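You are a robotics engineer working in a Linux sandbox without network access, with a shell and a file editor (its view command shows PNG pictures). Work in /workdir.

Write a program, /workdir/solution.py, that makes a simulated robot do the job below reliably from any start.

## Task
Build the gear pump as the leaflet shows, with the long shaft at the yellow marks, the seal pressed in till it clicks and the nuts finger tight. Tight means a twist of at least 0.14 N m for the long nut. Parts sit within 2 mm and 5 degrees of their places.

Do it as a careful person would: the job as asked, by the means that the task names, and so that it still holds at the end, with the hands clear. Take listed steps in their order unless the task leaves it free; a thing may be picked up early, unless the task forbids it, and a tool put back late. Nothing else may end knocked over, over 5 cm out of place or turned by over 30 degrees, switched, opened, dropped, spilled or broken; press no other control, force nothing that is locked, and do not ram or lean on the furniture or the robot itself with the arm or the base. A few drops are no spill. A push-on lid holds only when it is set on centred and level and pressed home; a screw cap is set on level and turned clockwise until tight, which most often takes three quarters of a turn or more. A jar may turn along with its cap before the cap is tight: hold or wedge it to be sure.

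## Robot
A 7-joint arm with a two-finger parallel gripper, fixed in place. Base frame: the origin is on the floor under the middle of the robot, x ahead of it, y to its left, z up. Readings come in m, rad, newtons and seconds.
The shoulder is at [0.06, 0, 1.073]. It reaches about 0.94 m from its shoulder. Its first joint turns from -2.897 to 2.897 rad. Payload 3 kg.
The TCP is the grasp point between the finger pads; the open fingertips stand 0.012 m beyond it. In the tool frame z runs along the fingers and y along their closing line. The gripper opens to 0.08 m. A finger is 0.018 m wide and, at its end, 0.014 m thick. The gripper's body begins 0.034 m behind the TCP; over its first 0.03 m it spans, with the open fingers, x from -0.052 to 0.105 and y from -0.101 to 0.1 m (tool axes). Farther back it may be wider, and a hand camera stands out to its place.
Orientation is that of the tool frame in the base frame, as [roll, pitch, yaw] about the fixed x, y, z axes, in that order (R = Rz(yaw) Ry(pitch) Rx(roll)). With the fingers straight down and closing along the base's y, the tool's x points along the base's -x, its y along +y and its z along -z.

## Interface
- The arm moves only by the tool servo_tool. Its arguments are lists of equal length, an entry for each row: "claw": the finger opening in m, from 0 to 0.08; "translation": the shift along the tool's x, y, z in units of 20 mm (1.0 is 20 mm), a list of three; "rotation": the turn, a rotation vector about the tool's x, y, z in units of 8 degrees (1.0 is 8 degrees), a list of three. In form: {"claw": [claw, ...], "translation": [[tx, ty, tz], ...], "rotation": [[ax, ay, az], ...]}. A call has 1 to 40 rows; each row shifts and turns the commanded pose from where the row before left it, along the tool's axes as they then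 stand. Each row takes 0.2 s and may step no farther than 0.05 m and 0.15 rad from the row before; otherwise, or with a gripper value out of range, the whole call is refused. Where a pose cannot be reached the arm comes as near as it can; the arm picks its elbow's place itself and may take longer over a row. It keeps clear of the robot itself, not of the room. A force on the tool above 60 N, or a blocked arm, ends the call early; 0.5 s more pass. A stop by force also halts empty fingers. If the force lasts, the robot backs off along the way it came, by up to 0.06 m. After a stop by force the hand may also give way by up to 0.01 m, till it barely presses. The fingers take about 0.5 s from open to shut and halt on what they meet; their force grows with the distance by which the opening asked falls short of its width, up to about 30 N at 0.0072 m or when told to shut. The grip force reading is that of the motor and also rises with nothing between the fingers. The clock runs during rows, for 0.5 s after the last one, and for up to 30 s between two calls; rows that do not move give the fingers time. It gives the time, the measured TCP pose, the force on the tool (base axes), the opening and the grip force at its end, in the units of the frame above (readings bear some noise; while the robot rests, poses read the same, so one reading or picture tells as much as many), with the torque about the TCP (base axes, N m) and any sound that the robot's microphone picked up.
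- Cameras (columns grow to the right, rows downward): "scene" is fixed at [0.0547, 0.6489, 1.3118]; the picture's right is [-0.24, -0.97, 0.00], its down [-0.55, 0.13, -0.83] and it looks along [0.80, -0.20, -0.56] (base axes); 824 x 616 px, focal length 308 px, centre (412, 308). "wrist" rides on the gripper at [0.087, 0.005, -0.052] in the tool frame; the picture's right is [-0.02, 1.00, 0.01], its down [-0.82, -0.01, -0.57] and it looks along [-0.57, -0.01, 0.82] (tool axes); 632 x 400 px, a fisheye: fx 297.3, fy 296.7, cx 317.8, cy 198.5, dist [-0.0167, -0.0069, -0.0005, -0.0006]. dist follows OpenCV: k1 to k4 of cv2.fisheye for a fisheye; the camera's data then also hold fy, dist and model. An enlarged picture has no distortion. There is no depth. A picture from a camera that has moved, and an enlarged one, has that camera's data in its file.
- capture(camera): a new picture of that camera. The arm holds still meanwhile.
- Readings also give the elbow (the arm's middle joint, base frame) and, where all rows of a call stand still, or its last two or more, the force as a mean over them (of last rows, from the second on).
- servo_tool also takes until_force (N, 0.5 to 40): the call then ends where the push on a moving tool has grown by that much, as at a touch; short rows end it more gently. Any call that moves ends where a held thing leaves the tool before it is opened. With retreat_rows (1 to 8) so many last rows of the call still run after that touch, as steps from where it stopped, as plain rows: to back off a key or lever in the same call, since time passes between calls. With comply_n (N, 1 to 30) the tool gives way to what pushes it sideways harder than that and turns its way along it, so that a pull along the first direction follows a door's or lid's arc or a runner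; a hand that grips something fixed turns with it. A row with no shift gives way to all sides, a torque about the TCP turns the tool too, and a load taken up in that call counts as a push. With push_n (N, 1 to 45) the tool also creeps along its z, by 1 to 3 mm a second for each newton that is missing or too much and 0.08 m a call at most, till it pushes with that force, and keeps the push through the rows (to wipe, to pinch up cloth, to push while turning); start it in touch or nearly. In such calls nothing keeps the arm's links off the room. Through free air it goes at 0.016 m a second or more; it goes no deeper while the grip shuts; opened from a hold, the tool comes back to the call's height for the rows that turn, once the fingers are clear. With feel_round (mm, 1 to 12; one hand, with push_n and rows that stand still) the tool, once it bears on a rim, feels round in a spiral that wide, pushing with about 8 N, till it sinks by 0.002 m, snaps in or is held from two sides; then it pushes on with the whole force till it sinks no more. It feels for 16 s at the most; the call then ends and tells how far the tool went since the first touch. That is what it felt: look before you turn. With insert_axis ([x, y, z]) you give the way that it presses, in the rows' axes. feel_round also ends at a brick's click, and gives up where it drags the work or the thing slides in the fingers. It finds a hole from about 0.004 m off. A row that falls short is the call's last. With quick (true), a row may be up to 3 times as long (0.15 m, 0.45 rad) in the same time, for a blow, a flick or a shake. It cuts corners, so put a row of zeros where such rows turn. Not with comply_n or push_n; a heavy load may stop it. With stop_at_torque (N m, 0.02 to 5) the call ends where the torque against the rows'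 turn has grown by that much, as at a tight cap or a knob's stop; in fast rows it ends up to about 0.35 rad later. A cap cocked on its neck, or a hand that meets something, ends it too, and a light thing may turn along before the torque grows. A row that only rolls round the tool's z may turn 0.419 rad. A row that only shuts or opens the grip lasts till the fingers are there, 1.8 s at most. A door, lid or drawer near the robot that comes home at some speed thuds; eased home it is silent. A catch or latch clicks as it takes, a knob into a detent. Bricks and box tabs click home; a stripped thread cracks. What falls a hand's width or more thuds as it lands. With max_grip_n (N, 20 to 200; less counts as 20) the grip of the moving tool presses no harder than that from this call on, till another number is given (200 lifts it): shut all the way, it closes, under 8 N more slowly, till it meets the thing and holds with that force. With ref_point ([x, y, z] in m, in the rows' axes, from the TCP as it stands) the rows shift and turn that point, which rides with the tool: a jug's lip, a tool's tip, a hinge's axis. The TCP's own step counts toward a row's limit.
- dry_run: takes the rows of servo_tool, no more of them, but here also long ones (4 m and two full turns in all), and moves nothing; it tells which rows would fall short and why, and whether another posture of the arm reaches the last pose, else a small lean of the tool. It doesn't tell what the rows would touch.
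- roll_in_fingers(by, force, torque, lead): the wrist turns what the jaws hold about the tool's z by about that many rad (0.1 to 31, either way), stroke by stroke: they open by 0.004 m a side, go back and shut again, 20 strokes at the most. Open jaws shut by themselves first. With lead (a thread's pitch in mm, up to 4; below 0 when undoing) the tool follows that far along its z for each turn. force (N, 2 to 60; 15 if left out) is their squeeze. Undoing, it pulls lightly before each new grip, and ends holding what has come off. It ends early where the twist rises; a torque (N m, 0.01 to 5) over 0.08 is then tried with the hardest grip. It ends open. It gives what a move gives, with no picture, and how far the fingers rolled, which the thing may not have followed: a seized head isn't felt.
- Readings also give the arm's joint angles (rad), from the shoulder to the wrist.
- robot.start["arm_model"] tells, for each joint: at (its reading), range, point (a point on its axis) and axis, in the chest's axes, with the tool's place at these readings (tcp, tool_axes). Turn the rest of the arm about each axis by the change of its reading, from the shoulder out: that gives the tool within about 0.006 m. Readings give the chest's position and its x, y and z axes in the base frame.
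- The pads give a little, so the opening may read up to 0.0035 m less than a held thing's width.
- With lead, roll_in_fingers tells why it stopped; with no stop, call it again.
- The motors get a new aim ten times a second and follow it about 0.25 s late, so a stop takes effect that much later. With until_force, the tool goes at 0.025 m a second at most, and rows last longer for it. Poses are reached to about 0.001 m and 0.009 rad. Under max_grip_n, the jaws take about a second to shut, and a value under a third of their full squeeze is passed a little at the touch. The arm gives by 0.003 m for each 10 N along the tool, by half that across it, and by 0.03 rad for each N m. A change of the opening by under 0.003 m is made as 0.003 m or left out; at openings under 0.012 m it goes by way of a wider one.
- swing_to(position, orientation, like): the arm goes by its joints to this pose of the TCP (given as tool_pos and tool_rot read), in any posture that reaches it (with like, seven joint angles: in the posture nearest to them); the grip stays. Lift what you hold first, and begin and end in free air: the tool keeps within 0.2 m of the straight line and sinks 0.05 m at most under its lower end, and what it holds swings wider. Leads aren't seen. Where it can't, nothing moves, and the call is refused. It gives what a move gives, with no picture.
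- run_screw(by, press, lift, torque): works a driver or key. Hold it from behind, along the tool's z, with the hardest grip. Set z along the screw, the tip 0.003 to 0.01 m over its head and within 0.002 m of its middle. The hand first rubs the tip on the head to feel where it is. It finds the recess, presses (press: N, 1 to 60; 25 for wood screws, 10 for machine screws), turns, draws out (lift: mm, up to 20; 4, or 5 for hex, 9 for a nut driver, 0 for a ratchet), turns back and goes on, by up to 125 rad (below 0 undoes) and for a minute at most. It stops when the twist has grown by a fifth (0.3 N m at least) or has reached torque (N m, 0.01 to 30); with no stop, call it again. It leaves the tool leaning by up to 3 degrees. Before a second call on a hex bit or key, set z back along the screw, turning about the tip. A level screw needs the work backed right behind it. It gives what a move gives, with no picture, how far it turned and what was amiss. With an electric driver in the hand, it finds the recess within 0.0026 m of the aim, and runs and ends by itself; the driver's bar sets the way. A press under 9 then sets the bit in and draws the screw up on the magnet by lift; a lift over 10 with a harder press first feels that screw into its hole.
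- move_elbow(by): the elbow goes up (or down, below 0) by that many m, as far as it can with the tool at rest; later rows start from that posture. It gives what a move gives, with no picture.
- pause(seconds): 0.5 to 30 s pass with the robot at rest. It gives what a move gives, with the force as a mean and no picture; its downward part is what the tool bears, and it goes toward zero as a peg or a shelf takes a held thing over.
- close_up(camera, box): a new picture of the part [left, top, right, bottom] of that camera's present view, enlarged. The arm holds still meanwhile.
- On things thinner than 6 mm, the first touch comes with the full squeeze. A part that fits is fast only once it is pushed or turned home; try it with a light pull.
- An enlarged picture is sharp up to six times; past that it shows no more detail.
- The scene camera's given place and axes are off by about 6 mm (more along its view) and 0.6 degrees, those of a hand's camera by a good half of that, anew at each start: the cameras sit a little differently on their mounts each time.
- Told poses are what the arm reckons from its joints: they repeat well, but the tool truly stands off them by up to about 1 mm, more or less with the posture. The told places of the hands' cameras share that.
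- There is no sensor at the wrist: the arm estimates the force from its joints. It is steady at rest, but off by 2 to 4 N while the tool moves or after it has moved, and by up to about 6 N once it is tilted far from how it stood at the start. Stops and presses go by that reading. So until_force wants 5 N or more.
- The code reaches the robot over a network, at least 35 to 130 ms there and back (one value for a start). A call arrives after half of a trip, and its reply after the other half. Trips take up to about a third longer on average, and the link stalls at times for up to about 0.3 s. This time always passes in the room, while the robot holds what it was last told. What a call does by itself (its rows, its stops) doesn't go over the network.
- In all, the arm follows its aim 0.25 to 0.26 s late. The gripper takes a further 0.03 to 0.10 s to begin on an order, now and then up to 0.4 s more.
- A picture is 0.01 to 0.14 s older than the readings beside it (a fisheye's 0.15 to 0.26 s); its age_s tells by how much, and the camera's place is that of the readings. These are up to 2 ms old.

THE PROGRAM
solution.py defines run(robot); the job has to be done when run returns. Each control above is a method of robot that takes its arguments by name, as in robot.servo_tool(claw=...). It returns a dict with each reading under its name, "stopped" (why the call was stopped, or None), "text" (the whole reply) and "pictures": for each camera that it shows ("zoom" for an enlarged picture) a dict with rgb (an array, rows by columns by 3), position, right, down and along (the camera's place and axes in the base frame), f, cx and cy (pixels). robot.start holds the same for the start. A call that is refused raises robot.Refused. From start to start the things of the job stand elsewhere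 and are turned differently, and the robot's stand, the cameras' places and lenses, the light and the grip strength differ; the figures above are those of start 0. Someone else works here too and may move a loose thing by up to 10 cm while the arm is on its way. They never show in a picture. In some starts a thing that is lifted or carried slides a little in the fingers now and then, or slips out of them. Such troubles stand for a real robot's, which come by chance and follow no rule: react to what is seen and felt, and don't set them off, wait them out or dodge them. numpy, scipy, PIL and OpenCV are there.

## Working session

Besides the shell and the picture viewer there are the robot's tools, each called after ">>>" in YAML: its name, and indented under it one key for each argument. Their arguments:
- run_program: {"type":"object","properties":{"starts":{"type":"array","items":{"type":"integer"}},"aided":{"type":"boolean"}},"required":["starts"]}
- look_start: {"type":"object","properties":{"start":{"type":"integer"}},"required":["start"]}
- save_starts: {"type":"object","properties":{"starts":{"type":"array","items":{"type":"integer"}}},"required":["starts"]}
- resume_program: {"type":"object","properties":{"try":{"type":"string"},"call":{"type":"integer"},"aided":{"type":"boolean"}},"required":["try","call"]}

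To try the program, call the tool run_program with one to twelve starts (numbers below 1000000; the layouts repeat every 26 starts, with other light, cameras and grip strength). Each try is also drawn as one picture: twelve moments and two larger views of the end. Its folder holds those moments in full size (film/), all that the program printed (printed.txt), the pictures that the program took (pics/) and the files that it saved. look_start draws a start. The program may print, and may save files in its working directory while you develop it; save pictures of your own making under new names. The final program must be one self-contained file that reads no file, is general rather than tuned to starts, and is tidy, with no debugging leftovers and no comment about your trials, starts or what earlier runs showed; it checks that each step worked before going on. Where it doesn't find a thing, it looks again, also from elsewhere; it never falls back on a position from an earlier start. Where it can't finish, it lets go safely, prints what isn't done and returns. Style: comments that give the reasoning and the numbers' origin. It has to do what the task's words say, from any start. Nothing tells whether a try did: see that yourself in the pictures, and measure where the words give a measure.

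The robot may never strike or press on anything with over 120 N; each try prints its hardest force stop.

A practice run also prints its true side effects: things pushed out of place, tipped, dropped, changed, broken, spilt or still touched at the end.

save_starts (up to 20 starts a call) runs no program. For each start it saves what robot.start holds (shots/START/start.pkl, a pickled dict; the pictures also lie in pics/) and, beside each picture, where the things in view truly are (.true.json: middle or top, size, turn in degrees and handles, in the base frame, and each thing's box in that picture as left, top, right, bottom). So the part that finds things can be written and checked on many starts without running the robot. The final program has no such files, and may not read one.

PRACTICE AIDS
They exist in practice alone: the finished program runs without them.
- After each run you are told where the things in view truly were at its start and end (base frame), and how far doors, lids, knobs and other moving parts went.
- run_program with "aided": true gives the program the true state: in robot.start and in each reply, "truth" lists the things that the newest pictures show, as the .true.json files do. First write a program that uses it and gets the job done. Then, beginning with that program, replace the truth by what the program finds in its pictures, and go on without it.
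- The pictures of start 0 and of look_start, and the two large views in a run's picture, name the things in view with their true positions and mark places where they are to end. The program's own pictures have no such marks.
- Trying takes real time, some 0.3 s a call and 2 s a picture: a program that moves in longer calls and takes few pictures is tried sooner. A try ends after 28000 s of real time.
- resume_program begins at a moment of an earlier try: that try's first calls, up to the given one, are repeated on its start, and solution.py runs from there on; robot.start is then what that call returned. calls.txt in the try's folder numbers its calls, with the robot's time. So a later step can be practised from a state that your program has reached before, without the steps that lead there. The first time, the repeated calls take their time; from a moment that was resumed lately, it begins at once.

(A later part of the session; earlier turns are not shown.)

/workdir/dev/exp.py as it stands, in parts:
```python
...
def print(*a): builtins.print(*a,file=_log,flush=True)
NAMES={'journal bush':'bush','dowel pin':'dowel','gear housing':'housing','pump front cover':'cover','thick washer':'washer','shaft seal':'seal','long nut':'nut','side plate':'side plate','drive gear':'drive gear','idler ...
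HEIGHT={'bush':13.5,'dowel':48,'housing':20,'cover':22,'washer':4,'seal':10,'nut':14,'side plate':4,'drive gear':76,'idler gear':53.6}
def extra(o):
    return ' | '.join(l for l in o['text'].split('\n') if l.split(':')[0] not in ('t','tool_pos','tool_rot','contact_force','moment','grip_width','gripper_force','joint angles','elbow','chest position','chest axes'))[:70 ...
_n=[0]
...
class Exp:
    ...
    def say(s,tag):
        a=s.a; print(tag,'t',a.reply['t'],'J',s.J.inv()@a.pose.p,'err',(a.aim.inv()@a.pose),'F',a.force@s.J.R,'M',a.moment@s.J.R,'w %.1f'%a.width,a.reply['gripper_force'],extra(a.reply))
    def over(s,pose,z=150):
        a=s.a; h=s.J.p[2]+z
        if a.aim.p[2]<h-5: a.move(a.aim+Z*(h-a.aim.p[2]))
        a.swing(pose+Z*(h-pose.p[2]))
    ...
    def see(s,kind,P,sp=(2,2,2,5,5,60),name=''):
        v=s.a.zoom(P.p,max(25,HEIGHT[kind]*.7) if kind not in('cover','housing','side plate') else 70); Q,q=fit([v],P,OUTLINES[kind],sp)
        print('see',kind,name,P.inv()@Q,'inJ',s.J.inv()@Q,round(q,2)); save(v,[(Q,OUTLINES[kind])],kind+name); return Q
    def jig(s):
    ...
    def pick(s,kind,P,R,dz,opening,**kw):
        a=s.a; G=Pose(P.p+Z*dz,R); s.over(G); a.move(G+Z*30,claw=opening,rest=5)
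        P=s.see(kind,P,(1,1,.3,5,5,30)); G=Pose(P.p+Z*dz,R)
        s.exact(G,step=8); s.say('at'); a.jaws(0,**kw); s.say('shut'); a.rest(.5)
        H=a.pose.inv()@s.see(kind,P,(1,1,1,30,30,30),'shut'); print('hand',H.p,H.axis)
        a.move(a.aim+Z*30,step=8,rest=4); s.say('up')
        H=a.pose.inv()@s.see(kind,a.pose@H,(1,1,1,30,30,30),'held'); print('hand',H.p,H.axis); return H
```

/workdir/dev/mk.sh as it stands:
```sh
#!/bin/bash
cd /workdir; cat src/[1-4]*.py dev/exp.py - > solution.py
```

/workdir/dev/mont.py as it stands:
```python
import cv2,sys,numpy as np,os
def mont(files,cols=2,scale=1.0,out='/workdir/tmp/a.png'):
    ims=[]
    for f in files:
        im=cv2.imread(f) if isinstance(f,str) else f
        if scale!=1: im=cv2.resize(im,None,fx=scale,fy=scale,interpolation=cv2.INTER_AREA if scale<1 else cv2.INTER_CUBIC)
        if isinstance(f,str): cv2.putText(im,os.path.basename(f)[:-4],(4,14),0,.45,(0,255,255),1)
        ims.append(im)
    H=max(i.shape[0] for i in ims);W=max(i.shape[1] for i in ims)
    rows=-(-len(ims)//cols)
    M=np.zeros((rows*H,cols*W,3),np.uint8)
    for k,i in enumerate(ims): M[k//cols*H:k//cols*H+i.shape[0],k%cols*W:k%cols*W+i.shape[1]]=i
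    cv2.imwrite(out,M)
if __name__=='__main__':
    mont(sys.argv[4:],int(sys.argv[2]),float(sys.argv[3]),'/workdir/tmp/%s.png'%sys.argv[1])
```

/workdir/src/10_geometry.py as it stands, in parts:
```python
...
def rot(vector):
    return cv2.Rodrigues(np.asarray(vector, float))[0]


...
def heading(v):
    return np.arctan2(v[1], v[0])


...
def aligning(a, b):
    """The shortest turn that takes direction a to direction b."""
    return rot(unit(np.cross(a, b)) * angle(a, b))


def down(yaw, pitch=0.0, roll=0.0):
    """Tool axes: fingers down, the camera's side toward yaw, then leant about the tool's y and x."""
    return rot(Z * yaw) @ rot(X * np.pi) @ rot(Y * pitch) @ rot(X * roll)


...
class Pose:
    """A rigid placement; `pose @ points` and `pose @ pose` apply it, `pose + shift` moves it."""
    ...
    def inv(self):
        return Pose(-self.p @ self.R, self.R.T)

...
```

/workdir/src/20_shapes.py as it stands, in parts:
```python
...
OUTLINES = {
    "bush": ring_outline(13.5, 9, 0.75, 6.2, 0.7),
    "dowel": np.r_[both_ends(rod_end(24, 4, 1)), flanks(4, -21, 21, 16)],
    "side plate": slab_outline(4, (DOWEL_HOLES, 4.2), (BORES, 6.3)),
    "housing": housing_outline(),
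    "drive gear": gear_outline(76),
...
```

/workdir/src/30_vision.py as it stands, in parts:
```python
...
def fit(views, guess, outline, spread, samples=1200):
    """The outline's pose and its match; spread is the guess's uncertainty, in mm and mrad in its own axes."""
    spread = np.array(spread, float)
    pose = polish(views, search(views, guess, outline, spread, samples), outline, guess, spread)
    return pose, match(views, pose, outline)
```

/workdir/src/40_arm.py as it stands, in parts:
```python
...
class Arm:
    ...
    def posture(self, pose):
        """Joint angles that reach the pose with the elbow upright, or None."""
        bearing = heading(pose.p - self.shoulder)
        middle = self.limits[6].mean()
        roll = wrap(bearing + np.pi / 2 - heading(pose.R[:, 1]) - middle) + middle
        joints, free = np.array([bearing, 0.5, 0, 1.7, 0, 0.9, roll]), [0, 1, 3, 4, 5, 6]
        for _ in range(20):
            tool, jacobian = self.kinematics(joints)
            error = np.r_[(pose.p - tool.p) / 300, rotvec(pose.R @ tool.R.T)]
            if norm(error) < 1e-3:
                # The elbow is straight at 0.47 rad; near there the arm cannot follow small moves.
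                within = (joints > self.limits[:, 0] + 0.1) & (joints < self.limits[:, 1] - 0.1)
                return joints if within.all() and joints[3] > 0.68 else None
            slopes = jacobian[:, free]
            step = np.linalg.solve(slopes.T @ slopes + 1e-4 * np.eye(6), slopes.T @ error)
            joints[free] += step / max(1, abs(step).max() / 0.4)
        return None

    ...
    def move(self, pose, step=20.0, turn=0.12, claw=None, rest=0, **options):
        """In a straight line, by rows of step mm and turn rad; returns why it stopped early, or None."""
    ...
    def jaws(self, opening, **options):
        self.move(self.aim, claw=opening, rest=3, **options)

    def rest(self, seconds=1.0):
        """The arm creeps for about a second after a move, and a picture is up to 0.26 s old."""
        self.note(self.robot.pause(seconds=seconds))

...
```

View /workdir/tmp/a.png

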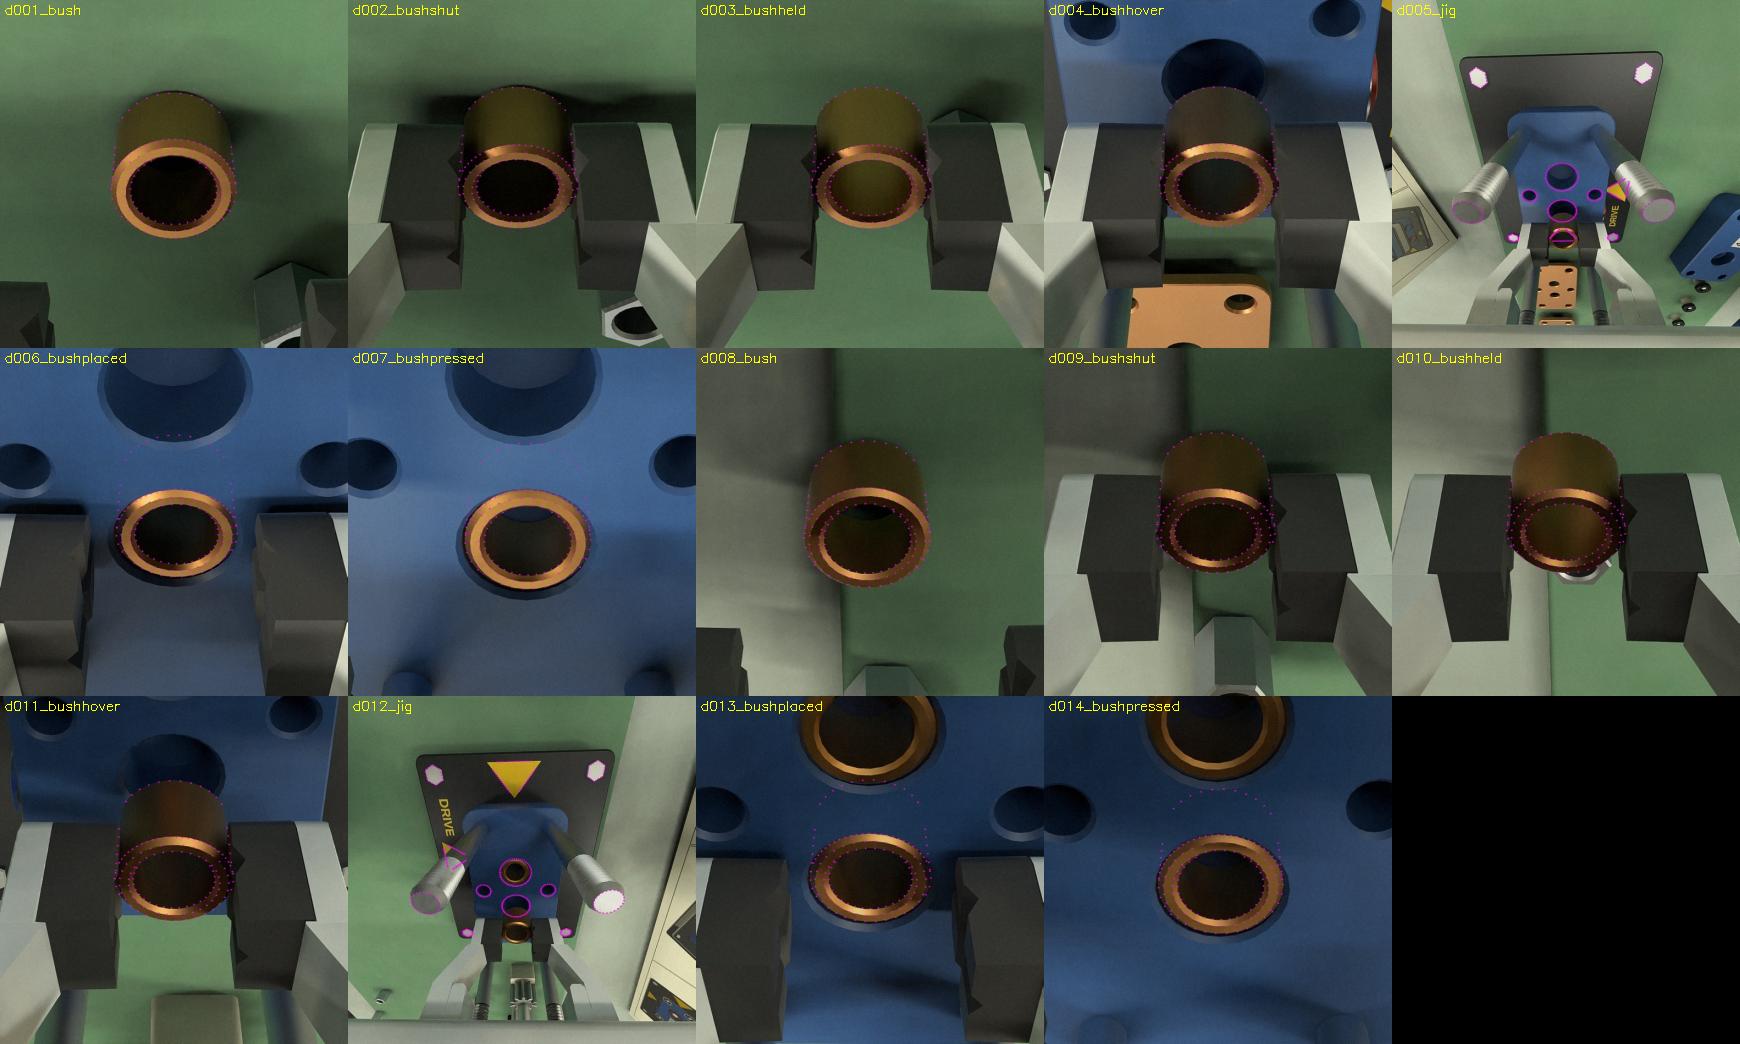

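```bash
cd /workdir && python3 - <<'E'
s=open('dev/exp.py').read()
s=s.replace("Q,q=fit([v],P,OUTLINES[kind],sp)\n","Q,q=fit([v],P,OUTLINES[kind],sp); s.a.pose=v.told@s.a.mount.inv()\n")
s=s.replace("H=a.pose.inv()@s.see(kind,P,(1,1,1,30,30,30),'shut'); print('hand',H.p,H.axis)","H=s.held(kind,a.pose.inv()@P,'shut')")
s=s.replace("H=a.pose.inv()@s.see(kind,a.pose@H,(1,1,1,30,30,30),'held'); print('hand',H.p,H.axis); return H","return s.held(kind,H,'held')")
s+='''    def held(s,kind,H,name):
        Q=s.see(kind,s.a.pose@H,(1,1,1,30,30,30),name); H=s.a.pose.inv()@Q; print('hand',H.p,H.axis*1000,H.R[:,0]*1000); return H
    def put(s,kind,H,seat,R,travel,opening,hover=8,d=3,spin=False):
        a=s.a; seat=s.J@seat
        Rt=lambda H: seat.R@H.R.T if spin else aligning(R@H.axis,seat.axis)@R
        G=Pose(seat.p-Rt(H)@H.p,Rt(H)); s.over(G,170); a.move(G+Z*hover,step=10,rest=5); s.say('hover')
        H=s.held(kind,H,'hover'); G=Pose(seat.p-Rt(H)@H.p,Rt(H))
        a.move(G+Z*2,step=3)
        for k in range(int(round((travel+2)/d))):
            a.move(a.aim+Z*-d,step=2,rest=2); s.say('in')
            if a.force[2]>16: break
        a.move(a.pose); a.jaws(opening); s.say('open'); a.rest()
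'''
s=s.replace("if l.split(':')[0] not in (","if not l.startswith('joints allow') and l.split(':')[0] not in ('mean force',")
open('dev/exp.py','w').write(s)
E
dev/mk.sh <<'E'
def run(robot):
    e=Exp(robot); a=e.a; J=e.J; print(a.reply.keys())
    D=e.T['dowel']; az=lambda P:heading(P.p-a.shoulder)
    H=e.pick('dowel',D[0],down(az(D[0]),.25),22,24)
    e.put('dowel',H,Pose((0,-21.5,24)),down(e.yaw+np.pi/2,.25),22,20)
    P=e.see('dowel',J@Pose((0,-21.5,12)),(.3,.3,5,10,10,1),'placed')
    H=e.pick('dowel',P,down(e.yaw-np.pi/2),22,20)
    e.put('dowel',H,Pose((0,21.5,24)),down(e.yaw-np.pi/2),22,20)
    H=e.pick('dowel',D[1],down(az(D[1]),.45),22,24)
    e.put('dowel',H,Pose((0,-21.5,24)),down(e.yaw+np.pi/2,.45),22,20)
    P=e.see('dowel',J@Pose((0,-21.5,12)),(.3,.3,5,10,10,1),'placed')
    P=e.T['side plate'][0]
    H=e.pick('side plate',P,down(heading(P.R[:,0])),7,76)
    e.put('side plate',H,Pose((0,0,64.5)),None,58,68,d=6,spin=True)
    e.see('side plate',J@Pose((0,0,2)),(.3,.3,5,10,10,1),'placed')
    P=e.T['housing'][0]
    H=e.pick('housing',P,down(heading(P.R[:,0])),5,76)
    e.put('housing',H,Pose((0,0,72.5)),None,64,68,d=6,spin=True)
    e.see('housing',J@Pose((0,0,14)),(.3,.3,5,10,10,1),'placed')
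    a.move(a.aim+Z*100)
E
```

```text
(no output)
```

>>> resume_program:
  try: "011_start0"
  call: 68

```text
start 0: the program crashed; ended at 162 s after 41 calls; force stops 0; side effects: gp dowel0 is still touched; picture: runs/012_start0/film.png
truly, at the start (base frame, m): drive gear middle [0.784, 0.354, 0.79], turned -50.0 degrees; idler gear middle [0.821, 0.31, 0.779], turned -50.0 degrees; journal bush middle [0.694, 0.168, 0.757], turned -76.0 degrees; dowel pin middle [0.853, 0.239, 0.774], turned 159.0 degrees; side plate middle [0.572, 0.617, 0.76], turned -50.0 degrees; journal bush middle [0.642, 0.135, 0.757], turned -178.0 degrees; dowel pin middle [0.895, 0.221, 0.774], turned 91.0 degrees; side plate middle [0.483, 0.725, 0.76], turned -50.0 degrees; gear housing middle [0.374, 0.648, 0.76], turned -27.0 degrees; pump front cover middle [0.493, 0.434, 0.761], turned -61.0 degrees; thick washer middle [0.324, 0.611, 0.76], turned 121.0 degrees; thick washer middle [0.357, 0.572, 0.76], turned -68.0 degrees; thick washer middle [0.39, 0.533, 0.76], turned -56.0 degrees; thick washer middle [0.424, 0.493, 0.76], turned 108.0 degrees; shaft seal middle [0.782, 0.26, 0.755], turned 153.0 degrees; long nut middle [0.55, 0.26, 0.757], turned 144.0 degrees
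truly, at the end (base frame, m): drive gear middle [0.784, 0.354, 0.79], turned -50.0 degrees; idler gear middle [0.821, 0.31, 0.779], turned -50.0 degrees; journal bush middle [0.666, 0.485, 0.785], turned -76.0 degrees; dowel pin middle [0.659, 0.463, 0.939], turned -178.0 degrees; side plate middle [0.572, 0.617, 0.76], turned -50.0 degrees; journal bush middle [0.683, 0.465, 0.785], turned -178.0 degrees; dowel pin middle [0.895, 0.221, 0.774], turned 91.0 degrees; side plate middle [0.483, 0.725, 0.76], turned -50.0 degrees; gear housing middle [0.374, 0.648, 0.76], turned -27.0 degrees; pump front cover middle [0.493, 0.434, 0.761], turned -61.0 degrees; thick washer middle [0.324, 0.611, 0.76], turned 121.0 degrees; thick washer middle [0.357, 0.572, 0.76], turned -68.0 degrees; thick washer middle [0.39, 0.533, 0.76], turned -56.0 degrees; thick washer middle [0.424, 0.493, 0.76], turned 108.0 degrees; shaft seal middle [0.782, 0.26, 0.755], turned 153.0 degrees; long nut middle [0.55, 0.26, 0.757], turned 144.0 degrees
Traceback (most recent call last):
  File "solution.py", line 548, in run
    e.put('dowel',H,Pose((0,21.5,24)),down(e.yaw-np.pi/2),22,20)
    ~~~~~^^^^^^^^^^^^^^^^^^^^^^^^^^^^^^^^^^^^^^^^^^^^^^^^^^^^^^^
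  File "solution.py", line 534, in put
    G=Pose(seat.p-Rt(H)@H.p,Rt(H)); s.over(G,170); a.move(G+Z*hover,step=10,rest=5); s.say('hover')
                                    ~~~~~~^^^^^^^
  File "solution.py", line 509, in over
    a.swing(pose+Z*(h-pose.p[2]))
    ~~~~~~~^^^^^^^^^^^^^^^^^^^^^^
  File "solution.py", line 441, in swing
    raise Trouble("a pose is out of reach")
<run_path>.Trouble: a pose is out of reach
```

```bash
cd /workdir && cat runs/012_start0/log.txt | sed 's/  */ /g'; python3 dev/mont.py a 7 .42 runs/012_start0/d0*.jpg
```

```text
dict_keys(['stopped', 'text', 't', 'tool_pos', 'tool_rot', 'contact_force', 'mean force', 'moment', 'grip_width', 'gripper_force', 'joint angles', 'elbow', 'chest position', 'chest axes', 'pictures'])
see dowel [-0.05 -0.48 -0.07 -2.13 1.69 -0.18] inJ [ 295.08 -12.81 -18.67 -0.58 2.01 -2628.25] 0.45
 exact [-0.09 -0.2 0.11 1.42 0. 0.67]
at t 115.7 J [294.91 -12.76 3.2 ] err [-0.37 -0.62 0.32 4.26 0. 2.02] F [-1.02 -1.23 1.1 ] M [-0.02 -0.19 0. ] w 23.9 0.0 
shut t 117.2 J [295.53 -12.62 3.4 ] err [ 0.03 -0.1 0.21 -1.18 -5.99 -0.91] F [-0.88 -1.22 0.8 ] M [-0.06 -0.14 -0.02] w 7.1 29.5 
see dowel shut [ 0.23 0.44 -0.19 -5.67 -9.48 -0.02] inJ [ 295.1 -13.3 -18.86 -14.99 6.2 -2628.23] 0.23
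hand [-6.4 -0.18 21.02] [ 246.98 16.73 -968.88] [-763.3 -612.61 -205.15]
up t 120.6 J [295.32 -12.25 33.8 ] err [ 0.34 -0.45 -0.12 -1.18 -5.99 -0.91] F [-0.55 -0.98 -0.3 ] M [ 0.04 -0.09 -0.07] w 7.1 30.1 
see dowel held [-0.32 -0.31 -0.21 0.05 7.62 0.16] inJ [ 294.91 -12.87 11.64 -9.9 5.31 -2627.03] 0.38
hand [-6.36 -0.11 21.04] [ 245.16 13.34 -969.39] [-764.84 -611.79 -201.85]
hover t 128.2 J [ 0.5 -20.33 53.67] err [0.07 0.67 0.33 0.57 1.9 3.36] F [ 0.64 -0.01 0.2 ] M [-0.07 0.06 0.07] w 7.1 29.9 
see dowel hover [-0.22 -0.01 -0.04 3.5 3.88 -0.35] inJ [ 0.78 -21.11 31.67 5.76 1.13 -2232.62] 0.41
hand [-6.14 -0.05 20.88] [ 247.18 9.02 -968.93] [-764.68 -612.33 -200.78]
in t 130.8 J [ 0.47 -20.2 44.57] err [ 0.45 0.62 0.31 -3.61 -0.16 2.28] F [0.14 0.01 0.6 ] M [-0.13 0.07 0.1 ] w 7.1 30.0 
in t 132.2 J [ 0.13 -20.3 44.27] err [ 1.02 0.3 -2.33 -3.61 -0.16 2.28] F [-0.15 -2.07 5.2 ] M [-0.23 0.08 0.09] w 7.1 29.9 
in t 133.5 J [ -0.18 -20.83 42.97] err [ 0.94 0.01 -4.11 -2.61 1.84 2.31] F [-1.46 -1.76 8.2 ] M [-0.21 0.08 0.09] w 7.1 30.3 
in t 134.9 J [ -0.14 -20.47 42.47] err [ 1.9 0.07 -6.45 -2.61 4.84 2.34] F [-1.33 -2.24 11.6 ] M [-0.24 0.11 0.09] w 7.1 30.0 
in t 136.2 J [ -0.33 -20.06 41.67] err [ 2.85 -0.08 -8.48 -2.61 4.84 2.34] F [-1.18 -3.79 15.21] M [-0.31 0.08 0.07] w 7.1 30.3 
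in t 137.6 J [ -0.25 -19.35 40.77] err [ 4.06 0.01 -10.33 -0.62 6.84 2.36] F [-2.13 -3.52 18.41] M [-0.29 0.11 0.07] w 7.1 29.8 
open t 139.7 J [ 0.47 -20.2 39.67] err [-1.11 0.71 0.85 2. 4. 0.04] F [-0.12 0.49 0.4 ] M [-0.17 -0. 0.01] w 20.2 0.1 
see dowel placed [ 0.08 0.54 6.43 -24.89 -0.91 0. ] inJ [ 0.08 -20.96 18.43 -24.89 -0.91 0. ] 0.6
see dowel [-0.38 0.48 0.22 1.5 -0.15 -0.28] inJ [ -0.3 -20.47 18.64 -23.39 -1.07 -0.28] 0.56
 exact [ 0.02 -0.27 -0.33 5.59 5. 0.14]
at t 155.3 J [ -0. -20.46 40.97] err [ 0.4 -0.28 -0.68 2.41 3. -1.54] F [ 0.45 -0.24 0.9 ] M [ 0.06 -0.04 -0.04] w 20.2 0.0 
shut t 156.9 J [ 0.14 -20.45 41.07] err [ 0.38 -0.42 -0.78 2.41 3. -1.54] F [ 1.08 -0.11 0.8 ] M [ 0.05 -0.04 -0.04] w 7.1 30.4 
see dowel shut [ 0.25 1.14 0.05 34.14 9.49 0.32] inJ [ -0.05 -19.33 18.66 10.75 8.42 -0.06] 0.43
hand [-1.19 0.4 22.24] [ 17.66 -14.28 -999.74] [ -0.05 -999.9 14.28]
up t 160.2 J [ -0.19 -19.59 70.27] err [-0.44 -0.06 0.01 2.41 3. -1.54] F [-0.66 -0.49 0.1 ] M [-0.04 -0.17 -0.09] w 7.1 29.8 
see dowel held [ 0.13 -0.93 0.06 -13.52 -10.92 0.69] inJ [ -0.36 -19.47 48.06 -2.22 -1.02 0.47] 0.56
hand [-0.35 0.23 22.14] [ 4.75 -4.61 -999.98] [ -0.37 -999.99 4.6 ]
```

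View /workdir/tmp/a.png

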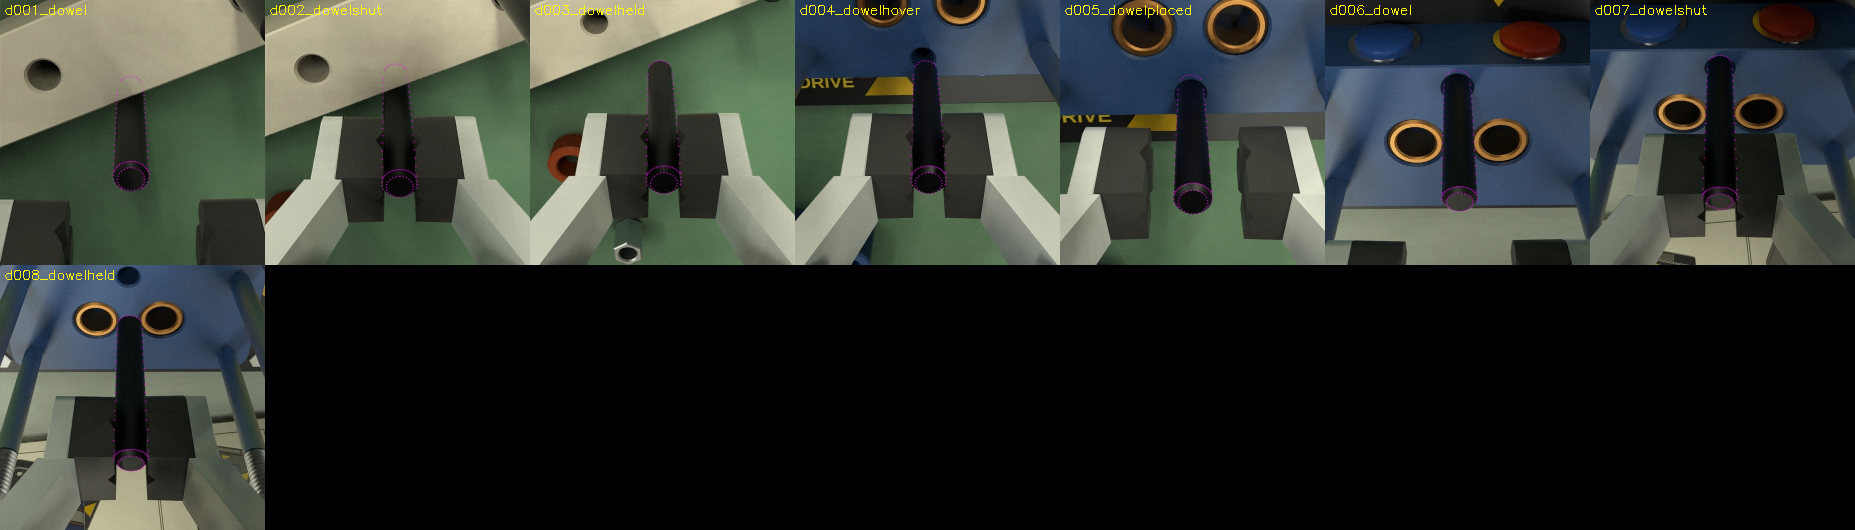

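```bash
cd /workdir && sed -i 's/s.over(G,170)/s.over(G,max(125,G.p[2]-s.J.p[2]+20))/; s/def over(s,pose,z=150)/def over(s,pose,z=125)/' dev/exp.py; sed -i 's/joints\[3\] > 0.68/joints[3] > 0.64/' src/40_arm.py
dev/mk.sh <<'E'
def run(robot):
    e=Exp(robot); a=e.a; J=e.J; a.claw=0
    H=Pose((-.35,0,22.14),rot(X*np.pi))
    a.move(a.aim+Z*-40)
    e.put('dowel',H,Pose((0,21.5,24)),down(e.yaw-np.pi/2),22,20,d=1.5)
    P=e.see('dowel',J@Pose((0,21.5,15)),(.3,.3,5,10,10,1),'placed')
    a.move(a.aim+Z*20); a.jaws(0); a.move(Pose(P.p+Z*40,down(e.yaw-np.pi/2)))
    for k in range(16):
        a.move(a.aim+Z*-2,rest=2); e.say('push')
        if a.force[2]>35: break
    a.move(a.pose+Z*20); a.jaws(30)
    P=e.see('dowel',J@Pose((0,21.5,12)),(.3,.3,5,10,10,1),'pushed')
    D=e.T['dowel']; az=lambda P:heading(P.p-a.shoulder)
    H=e.pick('dowel',D[1],down(az(D[1]),.5),22,24)
    e.put('dowel',H,Pose((0,-21.5,24)),down(e.yaw+np.pi/2,.5),22,20)
    P=e.see('dowel',J@Pose((0,-21.5,15)),(.3,.3,5,10,10,1),'placed')
    a.move(a.aim+Z*70)
E
```

```text
(no output)
```

>>> resume_program:
  try: "012_start0"
  call: 109

```text
start 0: the program ran to its end; ended at 252 s after 71 calls; force stops 0; side effects: none; picture: runs/013_start0/film.png
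truly, at the start (base frame, m): drive gear middle [0.784, 0.354, 0.79], turned -50.0 degrees; idler gear middle [0.821, 0.31, 0.779], turned -50.0 degrees; journal bush middle [0.694, 0.168, 0.757], turned -76.0 degrees; dowel pin middle [0.853, 0.239, 0.774], turned 159.0 degrees; side plate middle [0.572, 0.617, 0.76], turned -50.0 degrees; journal bush middle [0.642, 0.135, 0.757], turned -178.0 degrees; dowel pin middle [0.895, 0.221, 0.774], turned 91.0 degrees; side plate middle [0.483, 0.725, 0.76], turned -50.0 degrees; gear housing middle [0.374, 0.648, 0.76], turned -27.0 degrees; pump front cover middle [0.493, 0.434, 0.761], turned -61.0 degrees; thick washer middle [0.324, 0.611, 0.76], turned 121.0 degrees; thick washer middle [0.357, 0.572, 0.76], turned -68.0 degrees; thick washer middle [0.39, 0.533, 0.76], turned -56.0 degrees; thick washer middle [0.424, 0.493, 0.76], turned 108.0 degrees; shaft seal middle [0.782, 0.26, 0.755], turned 153.0 degrees; long nut middle [0.55, 0.26, 0.757], turned 144.0 degrees
truly, at the end (base frame, m): drive gear middle [0.784, 0.354, 0.79], turned -50.0 degrees; idler gear middle [0.821, 0.31, 0.779], turned -50.0 degrees; journal bush middle [0.666, 0.485, 0.785], turned -76.0 degrees; dowel pin middle [0.693, 0.49, 0.81], turned -178.0 degrees; side plate middle [0.572, 0.617, 0.76], turned -50.0 degrees; journal bush middle [0.684, 0.465, 0.785], turned -178.0 degrees; dowel pin middle [0.659, 0.462, 0.811], turned 116.0 degrees; side plate middle [0.483, 0.725, 0.76], turned -50.0 degrees; gear housing middle [0.374, 0.648, 0.76], turned -27.0 degrees; pump front cover middle [0.493, 0.434, 0.761], turned -61.0 degrees; thick washer middle [0.324, 0.611, 0.76], turned 121.0 degrees; thick washer middle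 [0.357, 0.572, 0.76], turned -68.0 degrees; thick washer middle [0.391, 0.533, 0.76], turned -56.0 degrees; thick washer middle [0.424, 0.493, 0.76], turned 108.0 degrees; shaft seal middle [0.782, 0.26, 0.755], turned 153.0 degrees; long nut middle [0.55, 0.261, 0.757], turned 144.0 degrees
```

```bash
cd /workdir && tail -2 runs/012_start0/calls.txt; cat runs/013_start0/log.txt | sed 's/  */ /g'; python3 dev/mont.py a 7 .42 runs/013_start0/d0*.jpg
```

```text
108 160.2 s close_up
109 161.9 s servo_tool
hover t 168.5 J [ 0.08 20.76 54.01] err [ 0.4 -0.07 0.13 -2.81 -0.64 -0.84] F [-0.57 -0.69 0.4 ] M [ 0.1 -0.12 0.1 ] w 7.1 29.7 
see dowel hover [ 0.22 0.03 0.08 -0.99 4.89 1.13] inJ [ 0.04 20.9 31.95 1.35 7.33 -1568.83] 0.56
hand [-0.22 0.24 22.02] [ 6.29 -3.68 -999.97] [999.98 -2.38 6.3 ]
in t 171.0 J [-0.15 21.58 46.11] err [-0.17 0.31 0.41 -1.3 0.07 0.13] F [-0.61 -1.05 0.7 ] M [ 0.06 -0.15 0. ] w 7.1 30.1 
in t 172.1 J [-0.06 21.37 45.11] err [ 0.04 0.22 -0.09 -1.3 0.07 0.13] F [-0.42 -0.82 0.8 ] M [ 0.04 -0.14 0.03] w 7.1 30.3 
in t 173.3 J [-0.02 21.59 44.01] err [-0.17 0.17 -0.49 -1.3 0.07 0.13] F [-0.6 -1.19 1.1 ] M [ 0.03 -0.1 0.03] w 7.1 29.9 
in t 174.4 J [ 0.05 21.67 44.01] err [-0.24 0.1 -1.99 -1.3 0.07 0.13] F [-0.5 -2.17 4.3 ] M [-0. -0.11 0.03] w 7.1 30.2 
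in t 175.6 J [ 0.05 21.67 43.91] err [-0.24 0.09 -3.39 -1.3 0.07 0.13] F [-0.54 -3.17 6.8 ] M [-0.04 -0.11 0.03] w 7.1 30.1 
in t 176.8 J [-0.03 21.73 43.61] err [-0.29 0.16 -4.59 -1.3 0.07 0.13] F [-0.72 -3.54 8.01] M [-0.07 -0.11 0.04] w 7.1 30.1 
in t 177.9 J [-0.31 21.7 43.11] err [-0.26 0.44 -5.59 -1.3 0.07 0.13] F [-0.66 -4.1 9.51] M [-0.09 -0.07 0.07] w 7.1 29.5 
in t 179.1 J [-0.26 21.92 42.81] err [-0.48 0.38 -6.79 -1.3 -2.93 -0.85] F [-1.5 -3.54 11.01] M [-0.03 -0.07 0.07] w 7.1 29.9 
in t 180.2 J [-0.26 21.92 42.51] err [-0.47 0.37 -7.99 -3.3 -2.93 -0.86] F [-1.66 -4.05 12.61] M [-0.07 -0.06 0.07] w 7.1 30.0 
in t 181.4 J [-0.02 22.37 42.01] err [-0.91 0.13 -9. -1.3 -2.93 -0.85] F [-1.57 -4.25 14.41] M [-0.06 -0.08 0.07] w 7.1 30.2 
in t 182.5 J [ 0.12 23.16 41.71] err [ -1.7 -0.02 -10.2 -1.3 -4.93 -0.85] F [-1.54 -3.75 16.21] M [-0.07 -0.07 0.05] w 7.1 29.7 
open t 184.8 J [ 0.12 23.16 41.71] err [ 0. 0. 0. -2. 0. 0.] F [-0.25 -1.09 1. ] M [ 0.08 -0.09 0.05] w 20.2 0.1 
see dowel placed [-0.12 0.54 5.77 7.65 3.37 -0. ] inJ [-0.12 22.04 20.77 7.65 3.37 -0. ] 0.6
push t 190.7 J [ 0.27 21.78 58.41] err [ 0.32 -0.35 0.36 1.59 -0. -0.84] F [-0.67 -1.13 0.2 ] M [ 0.04 -0.15 0.13] w 0.0 22.1 
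push t 191.9 J [ 0.19 21.84 56.31] err [ 0.25 -0.27 0.46 1.59 -0. -0.84] F [-1.06 -0.81 0.2 ] M [-0.01 -0.24 0.11] w 0.0 22.5 
push t 193.0 J [ 0.18 21.98 55.91] err [ 0.11 -0.26 -1.14 1.59 -0. -0.84] F [-1.16 -1.24 2.9 ] M [ 0.01 -0.23 0.09] w 0.0 22.2 
push t 194.2 J [ 0.12 22.54 55.81] err [-0.45 -0.21 -3.04 1.59 -2. -0.84] F [-1.18 -1.74 4.7 ] M [ 0.01 -0.24 0.1 ] w 0.0 22.8 
push t 195.3 J [-0.07 23.09 55.61] err [-1. -0.01 -4.84 3.59 -5. 0.17] F [-0.96 -1.01 7.4 ] M [ 0.04 -0.23 0.1 ] w 0.0 22.5 
push t 196.5 J [-0.23 23.22 55.61] err [-1.13 0.14 -6.84 1.59 -7. -0.84] F [-0.97 -0.86 9.9 ] M [ 0.01 -0.23 0.09] w 0.0 22.3 
push t 197.6 J [-0.29 23.92 55.61] err [-1.83 0.21 -8.84 1.59 -9. -0.83] F [-1.48 -0.69 12.3 ] M [ 0.02 -0.18 0.07] w 0.0 22.2 
push t 198.8 J [-0.11 24.29 55.51] err [ -2.21 0.03 -10.74 1.59 -10. -0.83] F [-1.27 -0.6 15.1 ] M [ 0. -0.18 0.09] w 0.0 22.1 
push t 199.9 J [-0.21 25.28 54.9 ] err [ -3.19 0.13 -12.14 1.59 -12. -0.83] F [-1.06 -0.51 17.5 ] M [ 0.06 -0.16 0.08] w 0.0 22.7 
push t 201.1 J [-0.26 25.06 54.61] err [ -2.97 0.18 -13.84 1.59 -14. 0.17] F [-1.39 -0.11 18.6 ] M [ 0.06 -0.13 0.07] w 0.0 22.1 
push t 202.2 J [-0.63 25.24 54.01] err [ -3.15 0.55 -15.24 1.59 -16. 0.17] F [-1.31 -0.17 21.2 ] M [ 0.07 -0.12 0.06] w 0.0 22.0 
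push t 203.4 J [-0.54 25.81 53.8 ] err [ -3.73 0.46 -17.04 1.59 -16. 0.17] F [-0.71 -1.95 24.2 ] M [ 0.07 -0.1 0.06] w 0.0 22.5 
push t 204.6 J [-0.76 25.86 53.8 ] err [ -3.78 0.68 -19.04 1.58 -16. -1.83] F [-1.12 -3.55 27.11] M [ 0.04 -0.12 0.09] w 0.0 22.1 
push t 205.7 J [-0.98 25.92 53.81] err [ -3.83 0.9 -21.04 1.58 -17. -1.83] F [-0.91 -5.66 30.11] M [ 0.03 -0.13 0.1 ] w 0.0 22.1 
push t 206.9 J [-0.83 25.79 53.81] err [ -3.7 0.74 -23.04 1.58 -19. -1.83] F [-1.41 -4.85 32.81] M [ 0.02 -0.09 0.11] w 0.0 22.6 
push t 208.0 J [-0.62 25.88 53.7 ] err [ -3.79 0.54 -24.94 1.57 -21. -1.82] F [-1.48 -6.35 35.61] M [-0.01 -0.09 0.12] w 0.0 22.5 
see dowel pushed [ -0.64 0.04 9.84 -21.33 -8.03 -0. ] inJ [ -0.64 21.54 21.84 -21.33 -8.03 -0. ] 0.44
see dowel [-0.25 -0.16 -0.01 2.68 0.01 -1.63] inJ [ 336.2 7.63 -18.69 2.06 5.52 2466.66] 0.49
 exact [ 0.49 -0.2 0.37 1.21 -1. -1.13]
at t 224.4 J [336.31 8.29 3.22] err [ 0.03 -0.08 0.43 3.63 -3. -3.4 ] F [-0.23 -1.37 -0.2 ] M [ 0.08 -0.01 -0.14] w 23.9 0.1 
shut t 225.9 J [336.87 7.56 2.92] err [-0.48 0.74 0.49 -1.87 -3.01 4.49] F [-0.11 -1.08 -0.2 ] M [-0. -0. -0.09] w 7.1 30.1 
see dowel shut [ -0.51 -0.07 0.39 5.63 -12.27 -1.94] inJ [ 336.65 7.37 -18.31 19.6 7.15 2464.63] 0.29
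hand [-10.7 -0.09 18.46] [ 485.73 14.54 -873.99] [ 212.87 -971.73 102.14]
up t 229.2 J [336.61 7.72 33.62] err [-0.16 0.43 -0.14 -1.87 -3.01 4.49] F [ 0.52 -0.95 -0.7 ] M [-0. 0.12 -0.08] w 7.1 29.6 
see dowel held [ 0.1 -0.91 -0.24 -9.62 -2.38 -1.65] inJ [ 336.76 7.99 12.05 18.95 -1.77 2461.79] 0.43
hand [-10.48 -0.1 18.52] [ 479.72 14.33 -877.31] [ 215.83 -971.07 102.15]
hover t 237.6 J [ 0.09 -21.29 52.77] err [-0.34 0.27 0.4 -2.46 2.29 1.14] F [ 0.17 -1.05 0.6 ] M [0.02 0.07 0.07] w 7.1 30.3 
see dowel hover [-0.08 -0.25 -0.41 -4.79 4.66 -1. ] inJ [ 0.46 -21.33 31.08 -9.53 -9.77 2897.71] 0.38
hand [-10.53 -0.03 18.55] [ 480.02 9.65 -877.2 ] [ 215.16 -970.69 107.06]
in t 240.0 J [ 0.06 -20.38 44.67] err [ 0.86 0.24 0.09 -0.01 -3.06 1.45] F [-0.42 -0.82 0.5 ] M [ 0.03 0.07 -0.03] w 7.1 30.3 
in t 241.3 J [ 0.09 -20.66 43.67] err [ 1.58 0.29 -1.8 -0.01 -1.06 1.47] F [-0.58 -2.11 3.8 ] M [-0.03 0.08 -0.04] w 7.1 30.1 
in t 242.7 J [ -0.04 -20.82 43.57] err [ 2.84 0.19 -4.42 -0.01 -1.06 1.47] F [-0.41 -3.79 8.71] M [-0.08 0.07 -0.06] w 7.1 29.8 
in t 244.1 J [ -0.04 -20.82 43.57] err [ 4.28 0.23 -7.05 -1.02 0.94 1.49] F [-0.62 -5.3 13.31] M [-0.16 0.04 -0.06] w 7.1 30.5 
in t 245.4 J [ -0.29 -20.49 40.97] err [ 4.76 -0.01 -7.24 -1.02 1.94 1.5 ] F [-0.31 -4.77 14.71] M [-0.11 0.09 0.02] w 7.1 29.9 
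in t 246.9 J [ -0.21 -20.55 40.97] err [ 6.15 0.1 -9.9 0.98 3.94 1.53] F [-0.93 -4.9 18.01] M [-0.1 0.13 0.01] w 7.1 29.7 
open t 249.2 J [ 0.65 -19.83 41.07] err [ 0.68 0.86 0.27 1.52 -1.01 0.87] F [-0.3 -1.31 1.2 ] M [ 0.07 0.06 -0.05] w 20.2 0.1 
see dowel placed [ 0.13 0.54 4.17 -14.87 0.06 -0. ] inJ [ 0.13 -20.96 19.17 -14.87 0.06 -0. ] 0.48
```

```bash
cd /workdir && dev/mk.sh <<'E'
def run(robot):
    e=Exp(robot); a=e.a; J=e.J; R=down(e.yaw-np.pi/2)
    for v,kw in ((-21.5,{}),(21.5,dict(comply_n=1))):
        e.over(Pose(J@(0,v,60),R)); a.jaws(0); a.move(Pose(J@(0,v,57),R),step=10,rest=2); e.say('above')
        for f in (5,10,10,15,20,20,30,30,40,40):
            a.move(a.aim,rest=10,push_n=f,**kw); e.say('push %d'%f)
        a.move(a.aim+Z*1,rest=2); e.say('up1')
        a.move(a.aim+Z*40,rest=2); e.say('up'); a.jaws(30); a.rest()
        P=e.see('dowel',J@Pose((0,v,14)),(.3,.3,5,10,10,1),'pushed')
E
```

```text
(no output)
```

>>> resume_program:
  try: "013_start0"
  call: 180

```text
start 0: the program ran to its end; ended at 336 s after 39 calls; force stops 0; side effects: none; picture: runs/014_start0/film.png
truly, at the start (base frame, m): drive gear middle [0.784, 0.354, 0.79], turned -50.0 degrees; idler gear middle [0.821, 0.31, 0.779], turned -50.0 degrees; journal bush middle [0.694, 0.168, 0.757], turned -76.0 degrees; dowel pin middle [0.853, 0.239, 0.774], turned 159.0 degrees; side plate middle [0.572, 0.617, 0.76], turned -50.0 degrees; journal bush middle [0.642, 0.135, 0.757], turned -178.0 degrees; dowel pin middle [0.895, 0.221, 0.774], turned 91.0 degrees; side plate middle [0.483, 0.725, 0.76], turned -50.0 degrees; gear housing middle [0.374, 0.648, 0.76], turned -27.0 degrees; pump front cover middle [0.493, 0.434, 0.761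], turned -61.0 degrees; thick washer middle [0.324, 0.611, 0.76], turned 121.0 degrees; thick washer middle [0.357, 0.572, 0.76], turned -68.0 degrees; thick washer middle [0.39, 0.533, 0.76], turned -56.0 degrees; thick washer middle [0.424, 0.493, 0.76], turned 108.0 degrees; shaft seal middle [0.782, 0.26, 0.755], turned 153.0 degrees; long nut middle [0.55, 0.26, 0.757], turned 144.0 degrees
truly, at the end (base frame, m): drive gear middle [0.784, 0.354, 0.79], turned -50.0 degrees; idler gear middle [0.821, 0.31, 0.779], turned -50.0 degrees; journal bush middle [0.666, 0.486, 0.785], turned -76.0 degrees; dowel pin middle [0.691, 0.489, 0.805], turned -178.0 degrees; side plate middle [0.572, 0.617, 0.76], turned -50.0 degrees; journal bush middle [0.684, 0.465, 0.785], turned -178.0 degrees; dowel pin middle [0.659, 0.462, 0.809], turned 117.0 degrees; side plate middle [0.483, 0.725, 0.76], turned -50.0 degrees; gear housing middle [0.374, 0.648, 0.76], turned -27.0 degrees; pump front cover middle [0.493, 0.434, 0.761], turned -61.0 degrees; thick washer middle [0.324, 0.611, 0.76], turned 121.0 degrees; thick washer middle [0.357, 0.572, 0.76], turned -68.0 degrees; thick washer middle [0.391, 0.534, 0.76], turned -56.0 degrees; thick washer middle [0.424, 0.493, 0.76], turned 108.0 degrees; shaft seal middle [0.782, 0.26, 0.755], turned 153.0 degrees; long nut middle [0.55, 0.261, 0.757], turned 144.0 degrees
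```

```bash
cd /workdir && tail -1 runs/014_start0/calls.txt; cat runs/014_start0/log.txt | sed 's/  */ /g'; python3 dev/mont.py a 4 .75 runs/014_start0/d0*.jpg runs/013_start0/d00[23]*.jpg
```

```text
219 335.7 s close_up
above t 262.9 J [ -0.03 -21.44 56.77] err [-0.06 0.03 0.23 3.59 -2.01 -3.84] F [ 0.25 -0.33 1.6 ] M [-0.1 -0.02 0.07] w 0.0 22.5 
push 5 t 265.6 J [ -0.01 -20.94 55.47] err [0. 0. 0. 0. 0. 0.] F [ 0.34 -1.31 4.9 ] M [-0.08 0.01 0.07] w 0.0 22.3 
push 10 t 268.4 J [ -0.26 -20.61 55.47] err [0. 0. 0. 0. 0. 0.] F [ 0.54 -0.29 8.8 ] M [-0.08 0.01 0.07] w 0.0 22.3 
push 10 t 271.1 J [ -0.04 -19.88 55.47] err [0. 0. 0. 0. 0. 0.] F [ 0.68 -1.06 10.2 ] M [-0.08 -0.01 0.05] w 0.0 22.4 
push 15 t 273.9 J [ -0.12 -19.03 55.57] err [0. 0. 0. 0. 0. 0.] F [-0.08 -1.2 14.5 ] M [-0.04 0.01 0.05] w 0.0 22.6 
push 20 t 276.6 J [ -0.61 -18.37 54.87] err [0. 0. 0. 0. 0. 0.] F [-0.17 -0.2 19.7 ] M [-0.01 0.06 0.02] w 0.0 22.7 
push 20 t 279.4 J [ -0.48 -18.22 54.66] err [0. 0. 0. 0. 0. 0.] F [-0.34 0.06 19.1 ] M [ 0.03 0.03 -0.01] w 0.0 22.1 
push 30 t 282.1 J [ -0.31 -16.28 54.06] err [0. 0. 0. 0. 0. 0.] F [-0.73 -0.1 30.8 ] M [0.05 0.03 0.03] w 0.0 22.4 
push 30 t 284.9 J [ -0.84 -16.76 53.66] err [0. 0. 0. 0. 0. 0.] F [-0.5 0.49 30.2 ] M [ 0.08 0.01 -0. ] w 0.0 22.6 
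push 40 t 287.7 J [ -0.5 -16.52 53.46] err [0. 0. 0. 0. 0. 0.] F [-0.27 -4.1 38.71] M [0.01 0.02 0.05] w 0.0 22.1 
push 40 t 290.4 J [ -0.58 -16.45 53.36] err [0. 0. 0. 0. 0. 0.] F [ 0.3 -7.02 41.21] M [-0.05 0. 0.06] w 0.0 22.5 
up1 t 291.6 J [ -0.44 -16.44 53.36] err [ 0.01 -0.14 1. -7.02 2. 7. ] F [ 0.16 -3.42 38.1 ] M [0.03 0.02 0.1 ] w 0.0 22.6 
up t 292.9 J [ 0.1 -20.49 67.47] err [ 4.73 -0.55 26.79 -5.07 25.01 8.97] F [-0.47 -1.04 -0.2 ] M [ 0.12 -0.15 -0.08] w 0.0 22.7 
see dowel pushed [ -0.18 0.15 4.44 -37.6 -12.92 0.01] inJ [ -0.18 -21.35 18.44 -37.6 -12.92 0.01] 0.54
above t 302.6 J [ 0.21 20.92 57.21] err [ 0.58 -0.21 -0.21 -1.59 -0. 3.16] F [-0.08 0.06 0.8 ] M [-0.1 -0.04 -0.05] w 0.0 23.0 
push 5 t 305.3 J [ 0.14 21.62 54.01] err [0. 0. 0. 0. 0. 0.] F [ 0.01 -0.77 4.9 ] M [-0.04 -0. -0.07] w 0.0 23.2 
push 10 t 308.1 J [ 0.25 21.91 53.81] err [0. 0. 0. 0. 0. 0.] F [ 0.2 0.25 10.5 ] M [-0.01 -0.02 -0.08] w 0.0 23.4 
push 10 t 310.8 J [ 0.25 21.91 53.81] err [0. 0. 0. 0. 0. 0.] F [ 0.23 0.74 10.4 ] M [-0.01 -0.02 -0.09] w 0.0 23.1 
push 15 t 313.6 J [ 0.16 22.12 53.71] err [0. 0. 0. 0. 0. 0.] F [-0.59 0.39 14.7 ] M [-0. -0. -0.08] w 0.0 23.8 
push 20 t 316.3 J [-0.06 22.17 53.61] err [0. 0. 0. 0. 0. 0.] F [ 0.17 -1.52 20. ] M [-0.03 -0.02 -0.07] w 0.0 23.7 
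push 20 t 319.1 J [-0.5 21.63 53.51] err [0. 0. 0. 0. 0. 0.] F [ 0.08 -0.54 20.5 ] M [-0.01 -0.01 -0.08] w 0.0 23.2 
push 30 t 321.8 J [-0.35 21.5 53.31] err [0. 0. 0. 0. 0. 0.] F [-0.59 -0.87 30.1 ] M [ 0.01 0. -0.08] w 0.0 23.7 
push 30 t 324.6 J [-0.31 21.08 53.01] err [0. 0. 0. 0. 0. 0.] F [ 1.33 -0.9 29. ] M [-0.03 0.1 -0.02] w 0.0 23.4 
push 40 t 327.3 J [-0.37 20.22 52.21] err [0. 0. 0. 0. 0. 0.] F [ 1.99 -1.68 39.1 ] M [-0.01 0.06 -0.12] w 0.0 23.5 
push 40 t 330.1 J [-0.55 18.28 49.31] err [0. 0. 0. 0. 0. 0.] F [ 2.01 -1.96 38.4 ] M [-0.03 0.03 -0.18] w 0.0 23.9 
up1 t 331.2 J [-0.66 17.98 49.02] err [ 0.38 0.08 1.28 -7.87 -0.06 2. ] F [ 2.43 -1.15 35.5 ] M [-0.01 -0.02 -0.16] w 0.0 23.2 
up t 332.6 J [-1.5 13.52 63.52] err [ 6.47 0.22 26.46 -7.9 29.92 2.91] F [ 0.11 0.29 -0.3 ] M [-0.16 -0.04 -0.1 ] w 0.0 23.0 
see dowel pushed [ -1.15 -0.02 -1.12 6.6 -35.04 0.03] inJ [ -1.15 21.48 12.88 6.6 -35.04 0.03] 0.32
```

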